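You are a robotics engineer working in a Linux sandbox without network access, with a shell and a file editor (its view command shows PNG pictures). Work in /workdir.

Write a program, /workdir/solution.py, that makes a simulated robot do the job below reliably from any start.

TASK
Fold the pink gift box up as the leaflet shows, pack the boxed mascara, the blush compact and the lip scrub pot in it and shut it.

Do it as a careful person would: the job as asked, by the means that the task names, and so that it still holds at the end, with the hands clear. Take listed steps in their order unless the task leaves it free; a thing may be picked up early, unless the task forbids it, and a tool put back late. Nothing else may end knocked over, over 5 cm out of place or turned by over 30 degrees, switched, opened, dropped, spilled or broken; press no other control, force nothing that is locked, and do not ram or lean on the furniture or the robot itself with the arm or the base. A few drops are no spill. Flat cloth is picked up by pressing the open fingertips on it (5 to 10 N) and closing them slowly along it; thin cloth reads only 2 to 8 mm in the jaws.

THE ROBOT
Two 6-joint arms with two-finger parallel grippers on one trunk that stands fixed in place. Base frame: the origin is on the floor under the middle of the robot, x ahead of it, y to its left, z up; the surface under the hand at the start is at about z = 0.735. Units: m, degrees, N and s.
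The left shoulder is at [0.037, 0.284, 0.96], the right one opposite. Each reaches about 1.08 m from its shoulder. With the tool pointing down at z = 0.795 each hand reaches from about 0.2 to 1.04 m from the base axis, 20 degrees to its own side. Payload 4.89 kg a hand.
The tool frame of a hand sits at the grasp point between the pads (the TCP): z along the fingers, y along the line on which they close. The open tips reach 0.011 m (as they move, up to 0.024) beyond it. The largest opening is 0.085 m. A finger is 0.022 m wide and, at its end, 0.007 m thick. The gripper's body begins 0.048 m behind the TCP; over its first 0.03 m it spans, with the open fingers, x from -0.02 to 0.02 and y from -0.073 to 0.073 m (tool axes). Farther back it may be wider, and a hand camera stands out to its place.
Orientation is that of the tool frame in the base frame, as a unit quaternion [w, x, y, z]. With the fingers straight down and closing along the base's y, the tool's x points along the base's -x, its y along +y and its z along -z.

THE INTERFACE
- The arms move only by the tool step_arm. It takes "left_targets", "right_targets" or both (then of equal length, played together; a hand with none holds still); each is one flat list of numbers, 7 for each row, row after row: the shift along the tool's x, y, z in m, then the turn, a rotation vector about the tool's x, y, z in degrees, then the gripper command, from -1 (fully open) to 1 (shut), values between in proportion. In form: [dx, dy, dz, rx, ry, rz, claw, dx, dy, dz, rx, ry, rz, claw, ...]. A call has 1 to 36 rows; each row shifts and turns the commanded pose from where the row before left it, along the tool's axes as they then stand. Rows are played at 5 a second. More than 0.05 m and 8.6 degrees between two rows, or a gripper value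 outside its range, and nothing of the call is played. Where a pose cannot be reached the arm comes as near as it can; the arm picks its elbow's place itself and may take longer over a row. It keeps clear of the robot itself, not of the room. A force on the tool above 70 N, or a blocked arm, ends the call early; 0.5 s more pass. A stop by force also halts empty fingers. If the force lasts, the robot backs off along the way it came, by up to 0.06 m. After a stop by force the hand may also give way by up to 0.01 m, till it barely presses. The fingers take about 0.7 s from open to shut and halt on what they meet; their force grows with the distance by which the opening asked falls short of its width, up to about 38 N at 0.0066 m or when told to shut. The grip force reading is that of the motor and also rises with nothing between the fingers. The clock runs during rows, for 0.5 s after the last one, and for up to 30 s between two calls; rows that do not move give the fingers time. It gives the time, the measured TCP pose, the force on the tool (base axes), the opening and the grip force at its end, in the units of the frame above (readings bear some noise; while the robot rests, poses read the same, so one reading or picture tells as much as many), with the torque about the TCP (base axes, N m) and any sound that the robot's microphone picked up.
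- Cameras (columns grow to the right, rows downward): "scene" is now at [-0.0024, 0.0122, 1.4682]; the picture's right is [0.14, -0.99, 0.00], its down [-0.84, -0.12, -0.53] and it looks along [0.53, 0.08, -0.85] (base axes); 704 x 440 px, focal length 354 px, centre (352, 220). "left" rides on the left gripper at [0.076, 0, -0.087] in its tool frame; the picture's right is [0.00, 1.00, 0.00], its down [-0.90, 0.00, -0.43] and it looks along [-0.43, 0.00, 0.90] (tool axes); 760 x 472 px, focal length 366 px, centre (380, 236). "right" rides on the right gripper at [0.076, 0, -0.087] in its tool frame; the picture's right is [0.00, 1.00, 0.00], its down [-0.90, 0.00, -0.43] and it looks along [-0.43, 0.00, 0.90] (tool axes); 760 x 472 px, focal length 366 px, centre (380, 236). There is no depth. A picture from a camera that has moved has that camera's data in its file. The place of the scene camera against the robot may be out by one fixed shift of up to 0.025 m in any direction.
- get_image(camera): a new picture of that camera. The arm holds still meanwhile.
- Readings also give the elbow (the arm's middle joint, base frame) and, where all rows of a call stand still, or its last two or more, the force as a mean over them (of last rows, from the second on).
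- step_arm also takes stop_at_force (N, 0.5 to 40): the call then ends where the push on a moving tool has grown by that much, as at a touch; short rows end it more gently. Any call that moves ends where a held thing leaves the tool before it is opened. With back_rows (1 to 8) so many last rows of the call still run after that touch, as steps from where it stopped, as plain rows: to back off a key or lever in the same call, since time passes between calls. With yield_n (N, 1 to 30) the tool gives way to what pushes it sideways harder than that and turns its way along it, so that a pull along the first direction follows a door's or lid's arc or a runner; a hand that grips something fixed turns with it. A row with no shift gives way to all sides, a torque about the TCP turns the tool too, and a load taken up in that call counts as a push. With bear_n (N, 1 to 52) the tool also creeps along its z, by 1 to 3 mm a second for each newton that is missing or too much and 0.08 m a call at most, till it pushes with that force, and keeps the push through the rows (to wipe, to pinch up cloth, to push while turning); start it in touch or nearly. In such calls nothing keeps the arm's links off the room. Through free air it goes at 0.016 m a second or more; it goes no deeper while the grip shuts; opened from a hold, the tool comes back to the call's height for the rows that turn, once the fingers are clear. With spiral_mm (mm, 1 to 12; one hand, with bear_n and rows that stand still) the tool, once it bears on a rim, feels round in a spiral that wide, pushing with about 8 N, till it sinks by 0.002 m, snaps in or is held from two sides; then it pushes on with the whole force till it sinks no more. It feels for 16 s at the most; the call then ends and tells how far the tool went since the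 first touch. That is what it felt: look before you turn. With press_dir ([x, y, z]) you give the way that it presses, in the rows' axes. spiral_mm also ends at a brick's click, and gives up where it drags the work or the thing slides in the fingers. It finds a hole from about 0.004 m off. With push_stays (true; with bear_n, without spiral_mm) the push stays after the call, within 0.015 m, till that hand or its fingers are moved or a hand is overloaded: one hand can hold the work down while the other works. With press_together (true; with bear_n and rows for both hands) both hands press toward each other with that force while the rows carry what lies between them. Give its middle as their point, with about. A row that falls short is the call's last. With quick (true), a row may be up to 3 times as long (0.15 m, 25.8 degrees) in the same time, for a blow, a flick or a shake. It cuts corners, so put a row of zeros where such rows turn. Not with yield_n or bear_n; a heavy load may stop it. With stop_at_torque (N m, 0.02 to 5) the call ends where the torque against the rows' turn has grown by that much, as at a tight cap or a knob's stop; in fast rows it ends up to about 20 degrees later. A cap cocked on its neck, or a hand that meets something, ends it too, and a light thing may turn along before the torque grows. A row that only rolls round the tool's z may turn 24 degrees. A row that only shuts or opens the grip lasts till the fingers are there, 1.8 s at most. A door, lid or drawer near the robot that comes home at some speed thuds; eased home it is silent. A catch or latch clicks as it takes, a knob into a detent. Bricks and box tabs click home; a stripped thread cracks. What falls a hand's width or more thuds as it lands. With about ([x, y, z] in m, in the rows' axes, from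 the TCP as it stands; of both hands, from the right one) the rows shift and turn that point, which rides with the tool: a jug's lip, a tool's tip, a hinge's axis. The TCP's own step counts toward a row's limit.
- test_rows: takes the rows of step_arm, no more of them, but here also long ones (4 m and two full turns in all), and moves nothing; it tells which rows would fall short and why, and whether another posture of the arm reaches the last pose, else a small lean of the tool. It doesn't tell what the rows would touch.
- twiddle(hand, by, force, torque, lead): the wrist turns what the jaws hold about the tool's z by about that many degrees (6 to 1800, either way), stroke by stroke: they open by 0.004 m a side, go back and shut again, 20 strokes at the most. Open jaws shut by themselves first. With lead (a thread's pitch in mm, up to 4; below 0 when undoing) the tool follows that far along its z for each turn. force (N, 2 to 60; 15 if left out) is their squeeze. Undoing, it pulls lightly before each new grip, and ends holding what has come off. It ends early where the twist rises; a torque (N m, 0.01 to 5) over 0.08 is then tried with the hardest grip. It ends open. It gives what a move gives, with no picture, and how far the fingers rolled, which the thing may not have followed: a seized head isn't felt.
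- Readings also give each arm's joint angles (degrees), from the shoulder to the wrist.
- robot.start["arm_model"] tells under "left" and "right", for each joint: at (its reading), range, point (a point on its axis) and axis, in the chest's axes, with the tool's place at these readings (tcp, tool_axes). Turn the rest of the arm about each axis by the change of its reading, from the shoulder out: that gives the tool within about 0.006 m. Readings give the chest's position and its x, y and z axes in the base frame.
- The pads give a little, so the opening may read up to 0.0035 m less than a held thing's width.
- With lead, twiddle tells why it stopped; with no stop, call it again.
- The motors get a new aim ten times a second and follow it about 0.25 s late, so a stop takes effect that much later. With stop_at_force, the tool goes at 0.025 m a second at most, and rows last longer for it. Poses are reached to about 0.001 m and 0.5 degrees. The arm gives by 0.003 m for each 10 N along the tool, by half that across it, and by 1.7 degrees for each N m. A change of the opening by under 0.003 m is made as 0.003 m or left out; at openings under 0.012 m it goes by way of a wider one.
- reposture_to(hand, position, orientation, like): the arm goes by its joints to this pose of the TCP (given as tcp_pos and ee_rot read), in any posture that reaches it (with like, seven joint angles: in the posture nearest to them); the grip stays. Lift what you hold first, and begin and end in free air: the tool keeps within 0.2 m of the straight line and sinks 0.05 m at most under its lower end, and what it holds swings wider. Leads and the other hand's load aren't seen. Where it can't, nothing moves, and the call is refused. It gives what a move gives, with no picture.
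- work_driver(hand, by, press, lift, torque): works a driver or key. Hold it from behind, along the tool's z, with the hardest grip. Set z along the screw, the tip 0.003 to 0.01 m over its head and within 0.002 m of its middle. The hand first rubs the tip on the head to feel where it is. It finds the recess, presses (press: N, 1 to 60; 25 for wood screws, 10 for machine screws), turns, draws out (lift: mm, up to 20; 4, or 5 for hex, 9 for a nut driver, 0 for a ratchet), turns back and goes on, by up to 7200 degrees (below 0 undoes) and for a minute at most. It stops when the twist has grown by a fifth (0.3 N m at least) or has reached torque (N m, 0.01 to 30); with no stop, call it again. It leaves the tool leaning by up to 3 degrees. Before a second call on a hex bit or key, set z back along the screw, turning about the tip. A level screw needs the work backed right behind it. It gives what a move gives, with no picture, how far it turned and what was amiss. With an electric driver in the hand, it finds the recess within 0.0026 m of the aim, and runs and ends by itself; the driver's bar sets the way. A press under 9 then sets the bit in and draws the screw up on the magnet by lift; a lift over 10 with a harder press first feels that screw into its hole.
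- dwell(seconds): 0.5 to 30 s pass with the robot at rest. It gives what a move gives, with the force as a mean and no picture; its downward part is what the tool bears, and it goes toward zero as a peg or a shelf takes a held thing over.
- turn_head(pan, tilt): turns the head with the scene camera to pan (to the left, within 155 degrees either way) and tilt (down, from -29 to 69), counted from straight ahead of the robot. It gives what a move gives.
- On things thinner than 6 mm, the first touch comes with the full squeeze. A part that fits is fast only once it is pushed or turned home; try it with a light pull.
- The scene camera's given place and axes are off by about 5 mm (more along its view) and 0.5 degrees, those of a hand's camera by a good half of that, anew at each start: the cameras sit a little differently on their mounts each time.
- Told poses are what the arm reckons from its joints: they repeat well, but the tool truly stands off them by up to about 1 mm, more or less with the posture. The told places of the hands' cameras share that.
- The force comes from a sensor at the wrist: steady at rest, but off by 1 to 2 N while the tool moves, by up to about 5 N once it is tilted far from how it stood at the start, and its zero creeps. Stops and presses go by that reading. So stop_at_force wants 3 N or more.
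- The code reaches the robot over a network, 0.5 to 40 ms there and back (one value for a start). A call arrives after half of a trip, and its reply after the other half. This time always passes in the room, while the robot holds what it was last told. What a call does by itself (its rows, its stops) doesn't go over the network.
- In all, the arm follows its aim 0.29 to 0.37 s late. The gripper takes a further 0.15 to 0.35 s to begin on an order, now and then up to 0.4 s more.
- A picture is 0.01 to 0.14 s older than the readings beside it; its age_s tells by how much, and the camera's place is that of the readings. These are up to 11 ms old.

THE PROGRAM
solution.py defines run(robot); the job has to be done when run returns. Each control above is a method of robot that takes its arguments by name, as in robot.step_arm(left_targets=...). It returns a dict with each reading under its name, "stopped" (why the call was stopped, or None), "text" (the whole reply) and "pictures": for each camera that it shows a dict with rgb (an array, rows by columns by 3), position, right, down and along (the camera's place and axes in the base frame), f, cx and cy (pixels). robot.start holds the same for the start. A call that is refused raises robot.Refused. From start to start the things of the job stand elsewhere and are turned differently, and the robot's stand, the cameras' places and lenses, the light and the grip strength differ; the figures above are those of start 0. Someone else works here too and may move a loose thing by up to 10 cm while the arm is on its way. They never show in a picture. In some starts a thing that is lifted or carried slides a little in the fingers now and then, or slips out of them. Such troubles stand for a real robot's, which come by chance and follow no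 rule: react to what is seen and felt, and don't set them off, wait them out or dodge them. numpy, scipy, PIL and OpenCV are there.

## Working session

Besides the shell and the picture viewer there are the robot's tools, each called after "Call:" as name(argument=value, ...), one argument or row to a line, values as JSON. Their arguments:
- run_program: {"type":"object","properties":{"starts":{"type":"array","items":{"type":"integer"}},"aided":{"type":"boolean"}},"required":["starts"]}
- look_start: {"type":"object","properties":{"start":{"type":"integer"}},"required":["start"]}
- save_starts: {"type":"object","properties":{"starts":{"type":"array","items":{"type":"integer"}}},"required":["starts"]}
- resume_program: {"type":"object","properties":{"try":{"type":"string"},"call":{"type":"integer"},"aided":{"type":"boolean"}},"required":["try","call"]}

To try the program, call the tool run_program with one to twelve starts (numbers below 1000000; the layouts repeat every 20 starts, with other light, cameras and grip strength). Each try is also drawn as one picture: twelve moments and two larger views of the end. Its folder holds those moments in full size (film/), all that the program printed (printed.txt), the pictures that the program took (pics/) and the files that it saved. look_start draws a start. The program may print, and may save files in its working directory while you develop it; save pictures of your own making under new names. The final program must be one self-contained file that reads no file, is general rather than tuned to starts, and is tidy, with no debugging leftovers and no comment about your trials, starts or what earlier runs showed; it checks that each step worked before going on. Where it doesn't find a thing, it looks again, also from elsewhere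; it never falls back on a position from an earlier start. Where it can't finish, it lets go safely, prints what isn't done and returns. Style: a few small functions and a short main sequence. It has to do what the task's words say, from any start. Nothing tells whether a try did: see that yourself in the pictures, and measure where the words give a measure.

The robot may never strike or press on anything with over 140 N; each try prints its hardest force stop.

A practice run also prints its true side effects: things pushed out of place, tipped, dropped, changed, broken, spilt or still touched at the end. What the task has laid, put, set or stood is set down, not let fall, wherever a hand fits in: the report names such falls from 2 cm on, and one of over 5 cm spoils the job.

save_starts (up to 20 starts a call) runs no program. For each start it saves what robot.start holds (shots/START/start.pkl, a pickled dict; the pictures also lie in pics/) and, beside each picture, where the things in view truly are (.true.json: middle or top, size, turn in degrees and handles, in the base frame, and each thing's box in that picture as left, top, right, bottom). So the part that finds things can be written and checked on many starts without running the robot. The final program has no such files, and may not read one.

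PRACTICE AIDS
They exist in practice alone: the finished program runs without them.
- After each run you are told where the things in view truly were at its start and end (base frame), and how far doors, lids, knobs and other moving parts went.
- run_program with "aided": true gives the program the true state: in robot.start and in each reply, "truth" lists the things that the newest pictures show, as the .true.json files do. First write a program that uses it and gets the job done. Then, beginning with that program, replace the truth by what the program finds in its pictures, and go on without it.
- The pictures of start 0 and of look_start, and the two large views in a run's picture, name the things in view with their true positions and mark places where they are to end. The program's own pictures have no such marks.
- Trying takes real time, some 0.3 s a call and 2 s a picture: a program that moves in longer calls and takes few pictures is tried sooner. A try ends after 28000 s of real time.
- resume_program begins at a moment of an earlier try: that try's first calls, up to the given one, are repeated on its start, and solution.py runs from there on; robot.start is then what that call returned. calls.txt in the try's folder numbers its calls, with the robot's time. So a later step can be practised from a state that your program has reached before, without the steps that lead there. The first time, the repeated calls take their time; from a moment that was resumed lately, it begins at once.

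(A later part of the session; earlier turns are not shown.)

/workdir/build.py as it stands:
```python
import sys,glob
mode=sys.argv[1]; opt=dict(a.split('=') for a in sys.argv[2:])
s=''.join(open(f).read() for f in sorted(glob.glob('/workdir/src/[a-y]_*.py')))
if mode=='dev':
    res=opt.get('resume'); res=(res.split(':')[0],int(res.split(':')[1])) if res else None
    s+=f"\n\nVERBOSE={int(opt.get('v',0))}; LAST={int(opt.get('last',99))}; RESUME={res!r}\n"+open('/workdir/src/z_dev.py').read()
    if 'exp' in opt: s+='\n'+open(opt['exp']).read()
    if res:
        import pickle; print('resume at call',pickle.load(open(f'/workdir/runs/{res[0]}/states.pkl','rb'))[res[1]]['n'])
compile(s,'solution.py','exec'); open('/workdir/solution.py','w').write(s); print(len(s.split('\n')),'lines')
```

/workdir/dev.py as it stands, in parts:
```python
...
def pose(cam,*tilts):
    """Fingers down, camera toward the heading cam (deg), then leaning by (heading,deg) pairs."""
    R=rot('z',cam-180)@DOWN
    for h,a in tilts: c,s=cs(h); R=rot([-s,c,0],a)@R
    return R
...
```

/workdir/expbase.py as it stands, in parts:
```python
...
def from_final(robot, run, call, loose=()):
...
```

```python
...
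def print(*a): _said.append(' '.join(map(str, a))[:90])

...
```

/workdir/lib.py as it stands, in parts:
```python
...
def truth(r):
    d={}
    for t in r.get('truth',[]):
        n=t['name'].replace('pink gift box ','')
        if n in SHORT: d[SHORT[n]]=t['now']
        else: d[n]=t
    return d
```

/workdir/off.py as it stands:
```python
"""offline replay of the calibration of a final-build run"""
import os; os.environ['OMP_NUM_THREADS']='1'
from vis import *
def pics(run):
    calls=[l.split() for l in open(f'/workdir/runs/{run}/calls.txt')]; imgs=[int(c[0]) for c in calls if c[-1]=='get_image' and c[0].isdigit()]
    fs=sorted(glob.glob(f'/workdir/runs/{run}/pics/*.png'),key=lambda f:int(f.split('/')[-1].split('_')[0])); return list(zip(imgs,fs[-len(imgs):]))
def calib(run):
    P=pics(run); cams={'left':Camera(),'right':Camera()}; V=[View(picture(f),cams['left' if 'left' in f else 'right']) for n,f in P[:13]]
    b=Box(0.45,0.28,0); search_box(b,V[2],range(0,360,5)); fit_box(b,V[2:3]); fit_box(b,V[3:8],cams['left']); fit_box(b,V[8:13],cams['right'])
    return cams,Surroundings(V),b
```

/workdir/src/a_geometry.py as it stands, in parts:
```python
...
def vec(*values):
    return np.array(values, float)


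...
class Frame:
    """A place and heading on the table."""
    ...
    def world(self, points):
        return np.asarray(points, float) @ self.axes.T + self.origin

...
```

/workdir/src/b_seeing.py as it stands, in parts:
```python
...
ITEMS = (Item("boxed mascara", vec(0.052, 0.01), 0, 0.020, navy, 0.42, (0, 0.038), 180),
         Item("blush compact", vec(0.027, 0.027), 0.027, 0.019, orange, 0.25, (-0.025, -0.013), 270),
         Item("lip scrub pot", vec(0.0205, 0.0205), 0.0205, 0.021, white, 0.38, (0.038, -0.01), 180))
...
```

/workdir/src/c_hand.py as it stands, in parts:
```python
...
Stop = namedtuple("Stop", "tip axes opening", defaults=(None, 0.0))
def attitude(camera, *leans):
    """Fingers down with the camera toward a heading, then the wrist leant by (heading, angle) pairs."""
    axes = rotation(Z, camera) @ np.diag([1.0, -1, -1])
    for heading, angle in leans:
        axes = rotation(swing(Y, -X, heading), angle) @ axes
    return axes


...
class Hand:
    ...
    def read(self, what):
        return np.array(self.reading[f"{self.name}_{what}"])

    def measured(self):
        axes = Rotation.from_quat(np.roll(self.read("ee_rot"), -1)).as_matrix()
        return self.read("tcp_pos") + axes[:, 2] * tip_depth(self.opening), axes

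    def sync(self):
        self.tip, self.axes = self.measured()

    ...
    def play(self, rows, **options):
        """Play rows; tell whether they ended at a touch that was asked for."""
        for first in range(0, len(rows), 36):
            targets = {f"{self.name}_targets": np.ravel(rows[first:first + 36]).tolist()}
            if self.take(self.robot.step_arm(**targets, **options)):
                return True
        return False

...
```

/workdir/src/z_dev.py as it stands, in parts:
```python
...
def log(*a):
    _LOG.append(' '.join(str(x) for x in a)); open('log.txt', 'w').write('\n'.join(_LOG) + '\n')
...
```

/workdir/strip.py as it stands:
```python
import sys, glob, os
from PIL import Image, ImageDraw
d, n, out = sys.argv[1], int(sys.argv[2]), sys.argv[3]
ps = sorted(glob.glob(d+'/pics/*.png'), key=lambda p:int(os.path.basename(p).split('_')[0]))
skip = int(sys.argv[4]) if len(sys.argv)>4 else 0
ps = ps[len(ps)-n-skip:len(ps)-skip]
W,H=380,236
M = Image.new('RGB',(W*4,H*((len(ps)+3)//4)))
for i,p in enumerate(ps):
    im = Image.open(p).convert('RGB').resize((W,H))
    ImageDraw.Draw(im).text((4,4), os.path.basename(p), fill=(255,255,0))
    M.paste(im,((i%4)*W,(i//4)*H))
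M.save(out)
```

View /workdir/v/s.png

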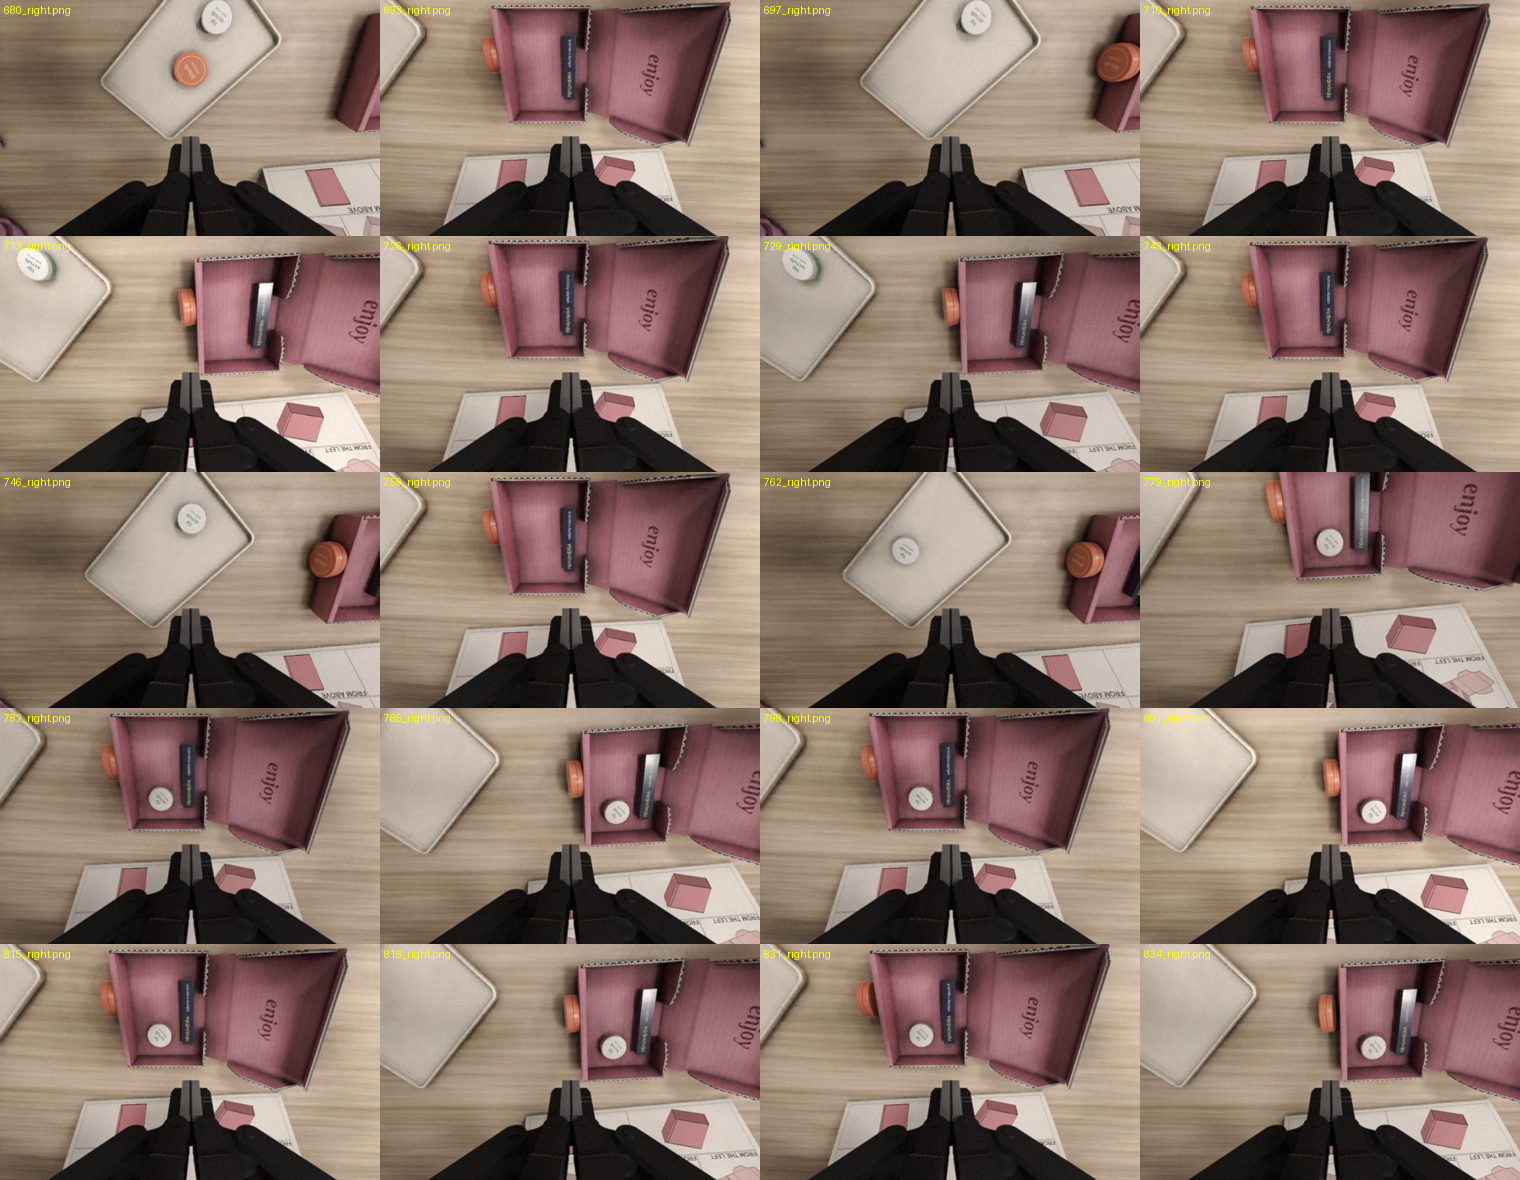

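```bash
cd /workdir && cat mkstate.py; cat exp.py | head -40; cat lib.py | head -60; grep -h "left the tool" runs/0[6-9]*/printed.txt | sort | uniq -c; grep -l "left the tool" runs/0[6-9]*/printed.txt; grep -h "left the tool" runs/0[6-9]*/log.txt | cut -c1-120 | head -30
```

```text
import sys
from off import *
for run in sys.argv[1:]:
    cams,a,b=calib(run)
    pickle.dump(dict(mounts=[(cams[h].mount,cams[h].table_colour) for h in ('left','right')],around=(a.tray.pose,a.leaflet.pose,a.edge)),open(f'runs/{run}/calib.pkl','wb'))
    print(run,b.pose.round(3),a.tray.pose.round(3),a.leaflet.pose.round(3),a.edge,[c.mount.round(3) for c in cams.values()])
exec(open('/workdir/expbase.py').read())
def run(robot):
    job = at_call(robot, '088_start301', 4, 533)
    job.right.heard = ''
    global VERBOSE
    VERBOSE = 0
    log(roll_wall(job, 0.0))
    VERBOSE = 1
    fold_front_wall(job)
import numpy as np, json, pickle
from scipy.spatial.transform import Rotation as Rot
from PIL import Image
np.set_printoptions(precision=4,suppress=True,linewidth=200)
def quat2R(q): return Rot.from_quat([q[1],q[2],q[3],q[0]]).as_matrix()
def R2quat(R):
    q=Rot.from_matrix(R).as_quat(); return [q[3],q[0],q[1],q[2]]
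def rot(axis,deg):
    a=np.array({'x':[1,0,0],'y':[0,1,0],'z':[0,0,1]}[axis] if isinstance(axis,str) else axis,float)
    return Rot.from_rotvec(a/np.linalg.norm(a)*np.radians(deg)).as_matrix()
DOWN=np.diag([-1.,1,-1])
def claw(w): return float(np.clip(1-2*w/0.085,-1,1))
class Bot:
    def __init__(s,robot):
        s.r=robot; s.last=robot.start
        s.p={h:np.array(s.last[h+'_tcp_pos']) for h in('left','right')}
        s.R={h:quat2R(s.last[h+'_ee_rot']) for h in('left','right')}
        s.g={h:claw(s.last[h+'_gripper_width']) for h in('left','right')}
    def go(s,h,p=None,R=None,g=None,v=0.04,w=7,n=1,**kw):
        p0,R0=s.p[h],s.R[h]
        p=p0 if p is None else np.array(p,float); R=R0 if R is None else R; g=s.g[h] if g is None else g
        rv=Rot.from_matrix(R0.T@R).as_rotvec()
        N=max(n,int(np.ceil(np.linalg.norm(p-p0)/v)),int(np.ceil(np.degrees(np.linalg.norm(rv))/w)))
        rows=[];Rc=R0
        for i in range(N):
            rows.append(list(Rc.T@(p-p0)/N)+list(np.degrees(rv/N))+[g]); Rc=Rc@Rot.from_rotvec(rv/N).as_matrix()
        for i in range(0,N,36):
            s.last=s.r.step_arm(**{h+'_targets':[float(x) for r in rows[i:i+36] for x in r]},**kw)
            if s.last['stopped']: print('  !',s.last['stopped'][8:100]); break
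        s.g[h]=g
        if s.last['stopped']:
            s.p[h]=np.array(s.last[h+'_tcp_pos']); s.R[h]=quat2R(s.last[h+'_ee_rot'])
        else: s.p[h],s.R[h]=p,R
        return s.last

SHORT={'right side':'RS','left side':'LS','right front ear':'RFE','left front ear':'LFE','right back ear':'RBE','left back ear':'LBE','front wall':'FW','wall top':'WT','inner wall':'IW','back wall':'BW','lid':'LID','lid flap':'FL','right lid wing':'RW','left lid wing':'LW'}
def tr(r,tag=''):
    s=''
    for t in r.get('truth',[]):
        n=t['name'].replace('pink gift box ','')
        if n in SHORT: s+=f" {SHORT[n]}={t['now']:.0f}"
        if n=='pink gift box': s=f" box={t['centre']},{t['yaw']},t{t['tilt']}"+s
    print(f"[{tag}]",s)
def st(r,h):
    return f"{h[0]} p={r[h+'_tcp_pos']} F={r[h+'_contact_force']} w={r[h+'_gripper_width']} {'STOP' if r['stopped'] else ''}"
def extra(r):
    import re
    return [l for l in r['text'].split('\n') if not re.match(r'(left_|right_|chest|head pan|clock|left joints|right joints|stop)',l)] or ''
def truth(r):
    d={}
    for t in r.get('truth',[]):
        n=t['name'].replace('pink gift box ','')
        if n in SHORT: d[SHORT[n]]=t['now']
        else: d[n]=t
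    return d
      1     raise (Slipped if "left the tool" in why else Trouble)(why)
      1 <run_path>.Slipped: stopped in row 3 (right hand): the held thing left the tool; the commanded pose is now the measured one
      1 locking the front wall: stopped in row 3 (right hand): the held thing left the tool; the commanded pose is now the measured one
      1 packing the blush compact: stopped in row 15 (right hand): the held thing left the tool; the commanded pose is now the measured one
      1 packing the blush compact: stopped in row 16 (right hand): the held thing left the tool; the commanded pose is now the measured one
      1 packing the blush compact: stopped in row 17 (right hand): the held thing left the tool; the commanded pose is now the measured one
      1 packing the blush compact: stopped in row 5 (right hand): the held thing left the tool; the commanded pose is now the measured one
      3 packing the boxed mascara: stopped in row 5 (right hand): the held thing left the tool; the commanded pose is now the measured one
runs/063_start5/printed.txt
runs/068_start128/printed.txt
runs/082_start206/printed.txt
runs/082_start208/printed.txt
runs/088_start301/printed.txt
runs/091_start301/printed.txt
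runs/095_start407/printed.txt
runs/095_start408/printed.txt
runs/095_start414/printed.txt
   #261 ! stopped in row 3 (right hand): the held thing left the tool; the commanded pose is now the measured one
   #262 ! stopped in row 3 (right hand): the held thing left the tool; the commanded pose is now the measured one
   #272 ! stopped in row 4 (right hand): the held thing left the tool; the commanded pose is now the measured one
   #274 ! stopped in row 2 (right hand): the held thing left the tool; the commanded pose is now the measured one
   #508 ! stopped in row 5 (right hand): the held thing left the tool; the commanded pose is now the measured one
   #263 ! stopped in row 3 (right hand): the held thing left the tool; the commanded pose is now the measured one
   #278 ! stopped in row 3 (right hand): the held thing left the tool; the commanded pose is now the measured one
   #276 ! stopped in row 4 (right hand): the held thing left the tool; the commanded pose is now the measured one
   #316 ! stopped in row 3 (right hand): the held thing left the tool; the commanded pose is now the measured one
   #266 ! stopped in row 3 (right hand): the held thing left the tool; the commanded pose is now the measured one
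   #268 ! stopped in row 3 (right hand): the held thing left the tool; the commanded pose is now the measured one
   #324 ! stopped in row 3 (right hand): the held thing left the tool; the commanded pose is now the measured one
    raise (Slipped if "left the tool" in why else Trouble)(why)
   #495 ! stopped in row 4 (right hand): the held thing left the tool; the commanded pose is now the measured one
   #497 ! stopped in row 2 (right hand): the held thing left the tool; the commanded pose is now the measured one
   #499 ! stopped in row 3 (right hand): the held thing left the tool; the commanded pose is now the measured one
   #531 ! stopped in row 3 (right hand): the held thing left the tool; the commanded pose is now the measured one
   #537 ! stopped in row 1 (right hand): the held thing left the tool; the commanded pose is now the measured one
   #553 ! stopped in row 2 (right hand): the held thing left the tool; the commanded pose is now the measured one
   #555 ! stopped in row 3 (right hand): the held thing left the tool; the commanded pose is now the measured one
   #272 ! stopped in row 2 (right hand): the held thing left the tool; the commanded pose is now the measured one
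   #510 ! stopped in row 5 (right hand): the held thing left the tool; the commanded pose is now the measured one
   #513 ! stopped in row 3 (right hand): the held thing left the tool; the commanded pose is now the measured one
   #276 ! stopped in row 3 (right hand): the held thing left the tool; the commanded pose is now the measured one
   #265 ! stopped in row 3 (right hand): the held thing left the tool; the commanded pose is now the measured one
   #255 ! stopped in row 3 (right hand): the held thing left the tool; the commanded pose is now the measured one
   #275 ! stopped in row 3 (right hand): the held thing left the tool; the commanded pose is now the measured one
   #266 ! stopped in row 2 (right hand): the held thing left the tool; the commanded pose is now the measured one
   #268 ! stopped in row 3 (right hand): the held thing left the tool; the commanded pose is now the measured one
   #309 ! stopped in row 3 (right hand): the held thing left the tool; the commanded pose is now the measured one
```

```bash
cd /workdir && python mkstate.py 095_start407 && cat > exp.py <<'EOF'
exec(open('/workdir/expbase.py').read())
def item_truth(robot, name='blush compact'):
    t = _lib.truth({'truth': robot.truth or []}).get(name)
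    return t and {k: t[k] for k in t if k in ('centre', 'yaw', 'tilt', 'size')}
def run(robot):
    job = from_final(robot, '095_start407', 630)
    hand = job.right; r = job.robot
    hand.opening = 0.051; hand.sync()
    r.get_image(camera='right')
    log('tip', hand.tip.round(4), hand.axes.round(2).tolist(), hand.read('gripper_width'), hand.read('grasp_force'), item_truth(r))
    item = ITEMS[1]; goal = Frame(*job.box.world((*item.goal, 0))[:2], job.box.pose[2] + item.heading)
    rows, end = hand.rows(goal, [Stop(vec(0, 0, 0.085), attitude(0), hand.opening)], 0.02, 8)
    log(len(rows), 'rows')
    for k in range(0, len(rows), 3):
        try: hand.play(rows[k:k + 3])
        except Trouble as e: log('trouble', e); break
        finally:
            r.get_image(camera='right')
            log(k + 3, 'tip', hand.measured()[0].round(4), hand.read('gripper_width'), hand.read('grasp_force'), item_truth(r))
EOF
python build.py dev exp=exp.py
```

```text
095_start407 [ 0.433  0.191 11.641] [  0.376  -0.172 132.   ] [0.671 0.202 6.   ] 0.1960000000000001 [array([ 0.   ,  0.   ,  0.004, -0.233,  0.031,  0.118]), array([-0.   ,  0.001,  0.002,  0.099, -0.03 ,  0.179])]
1426 lines
```

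Call:
resume_program(
  try="095_start407",
  call=630,
  aided=true,
)

```text
start 407: the program ran to its end; ended at 1023 s after 7 calls; force stops 0; side effects: spare blush was dropped, not set down; blush compact was let fall 7 cm into its place; picture: runs/096_start407/film.png
truly, at the start (base frame, m): pink gift box middle [0.433, 0.191, 0.736], turned 12.0 degrees; boxed mascara middle [0.433, -0.228, 0.749], turned -130.0 degrees; pink gift box inside top [0.433, 0.193, 0.738], turned 12.0 degrees; blush compact middle [0.388, -0.166, 0.748], turned -147.0 degrees; lip scrub pot middle [0.318, -0.131, 0.749], turned -126.0 degrees; gift box leaflet middle [0.668, 0.203, 0.868], turned -84.0 degrees; pink gift box right front ear middle [0.558, 0.122, 0.736], turned to -0.0 degrees (shut 90.0, open 0.0); pink gift box right side middle [0.54, 0.213, 0.736], turned to -0.0 degrees (shut 90.0, open 0.0); pink gift box front wall middle [0.452, 0.102, 0.736], turned to -0.0 degrees (shut 90.0, open 0.0); pink gift box wall top middle [0.457, 0.074, 0.736], turned to -0.0 degrees (shut 90.0, open 0.0); pink gift box inner wall middle [0.463, 0.047, 0.736], turned to 0.0 degrees (shut 90.0, open 0.0); pink gift box right back ear middle [0.521, 0.302, 0.736], turned to 0.0 degrees (shut 90.0, open 0.0); pink gift box back wall middle [0.415, 0.28, 0.736], turned to -0.0 degrees (shut 90.0, open 0.0); pink gift box left front ear middle [0.346, 0.079, 0.736], turned to -0.0 degrees (shut 90.0, open 0.0); pink gift box left side middle [0.327, 0.169, 0.736], turned to -0.0 degrees (shut 90.0, open 0.0); pink gift box right lid wing middle [0.493, 0.387, 0.736], turned to 0.0 degrees (shut 90.0, open 0.0)
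truly, at the end (base frame, m): pink gift box middle [0.393, 0.165, 0.736], turned 3.0 degrees; boxed mascara middle [0.394, 0.2, 0.748], turned -177.0 degrees; pink gift box inside top [0.393, 0.166, 0.738], turned 3.0 degrees; blush compact middle [0.378, 0.011, 0.745], turned -108.0 degrees; lip scrub pot middle [0.318, -0.131, 0.749], turned -126.0 degrees; pink gift box wall top middle [0.397, 0.101, 0.786], turned to 89.9 degrees (shut 90.0, open 0.0); pink gift box front wall middle [0.397, 0.098, 0.761], turned to 89.4 degrees (shut 90.0, open 0.0); pink gift box inner wall middle [0.397, 0.105, 0.761], turned to 89.2 degrees (shut 90.0, open 0.0); pink gift box right front ear middle [0.451, 0.104, 0.761], turned to 89.6 degrees (shut 90.0, open 0.0); pink gift box left side middle [0.309, 0.16, 0.761], turned to 90.0 degrees (shut 90.0, open 0.0); pink gift box lid flap middle [0.384, 0.344, 0.873], turned to 78.2 degrees (shut 90.0, open 0.0); pink gift box right side middle [0.477, 0.169, 0.761], turned to 89.9 degrees (shut 90.0, open 0.0); spares tray middle [0.378, -0.173, 0.743], turned -135.0 degrees; pink gift box left back ear middle [0.334, 0.224, 0.761], turned to 92.1 degrees (shut 90.0, open 0.0); pink gift box right back ear middle [0.446, 0.231, 0.761], turned to 89.6 degrees (shut 90.0, open 0.0); pink gift box right lid wing middle [0.464, 0.305, 0.828], turned to 95.2 degrees (shut 90.0, open 0.0)
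truly, parts that move: pink gift box right front ear turns from 90 (shut) to 0 (open) degrees: -0 at the start, -77.2 to 151.3 on the way, 89.6 at the end; pink gift box right side turns from 90 (shut) to 0 (open) degrees: -0 at the start, -0 to 160.4 on the way, 89.9 at the end; pink gift box front wall turns from 90 (shut) to 0 (open) degrees: -0 at the start, -0 to 90.6 on the way, 89.4 at the end; pink gift box wall top turns from 90 (shut) to 0 (open) degrees: -0 at the start, -0 to 97.3 on the way, 89.9 at the end; pink gift box inner wall turns from 90 (shut) to 0 (open) degrees: 0 at the start, 0 to 108.5 on the way, 89.2 at the end; pink gift box right back ear turns from 90 (shut) to 0 (open) degrees: 0 at the start, -77.1 to 151.6 on the way, 89.6 at the end; pink gift box back wall turns from 90 (shut) to 0 (open) degrees: -0 at the start, -0 to 90.5 on the way, 43.6 at the end; pink gift box left front ear turns from 90 (shut) to 0 (open) degrees: -0 at the start, -76.9 to 151.2 on the way, 89.6 at the end
```

```bash
cd /workdir && cat runs/096_start407/log.txt; ls runs/096_start407/pics; python strip.py runs/096_start407 4 v/s.png 0
```

```text
state [0.393 0.165 3.006] {'base': 0, 'front wall': 89, 'wall top': 90, 'inner wall': 89, 'back wall': 44, 'lid': 0, 'flap': 78, 'left side': 0, 'left front ear': 90, 'left back ear': 0, 'left wing': 94, 'left tab': 0, 'right side': 0, 'right front ear': 90, 'right back ear': 0, 'right wing': 95, 'right tab': 0}
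tip [ 0.3882 -0.1679  0.8201] [[-0.97, -0.26, -0.0], [-0.26, 0.97, 0.0], [-0.0, 0.0, -1.0]] 0.0536 20.1 {'centre': [0.388, -0.168, 0.823], 'size': [0.054, 0.054, 0.019], 'yaw': -148.0, 'tilt': 0}
16 rows
3 tip [ 0.3845 -0.108   0.8205] 0.0536 20.2 {'centre': [0.385, -0.108, 0.823], 'size': [0.054, 0.054, 0.019], 'yaw': -133.0, 'tilt': 0}
6 tip [ 0.3808 -0.0486  0.8194] 0.0536 20.3 {'centre': [0.381, -0.048, 0.822], 'size': [0.054, 0.054, 0.019], 'yaw': -118.0, 'tilt': 0}
   #636 ! stopped in row 3 (right hand): the held thing left the tool; the commanded pose is now the measured one
trouble stopped in row 3 (right hand): the held thing left the tool; the commanded pose is now the measured one
9 tip [0.3777 0.0113 0.82  ] 0.0449 0.1 {'centre': [0.378, 0.011, 0.745], 'size': [0.054, 0.054, 0.019], 'yaw': -108.0, 'tilt': 0}
688_right.json
688_right.png
690_right.json
690_right.png
692_right.json
692_right.png
694_right.json
694_right.png
```

View /workdir/v/s.png

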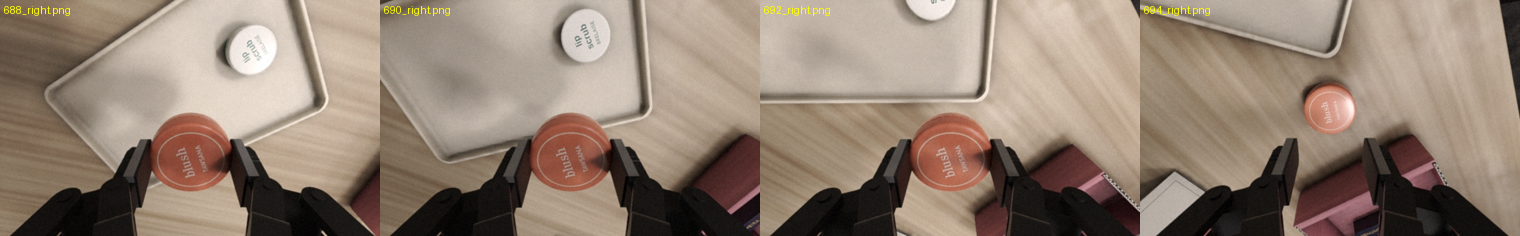

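```bash
cd /workdir && cp final_095.py solution.py && cmp solution.py final_095.py && python -c "compile(open('solution.py').read(),'s','exec'); print('ok')" && grep -c "DEV ONLY\|open(\|pickle\|truth" solution.py; wc -l solution.py
```

```text
ok
0
1313 solution.py
```

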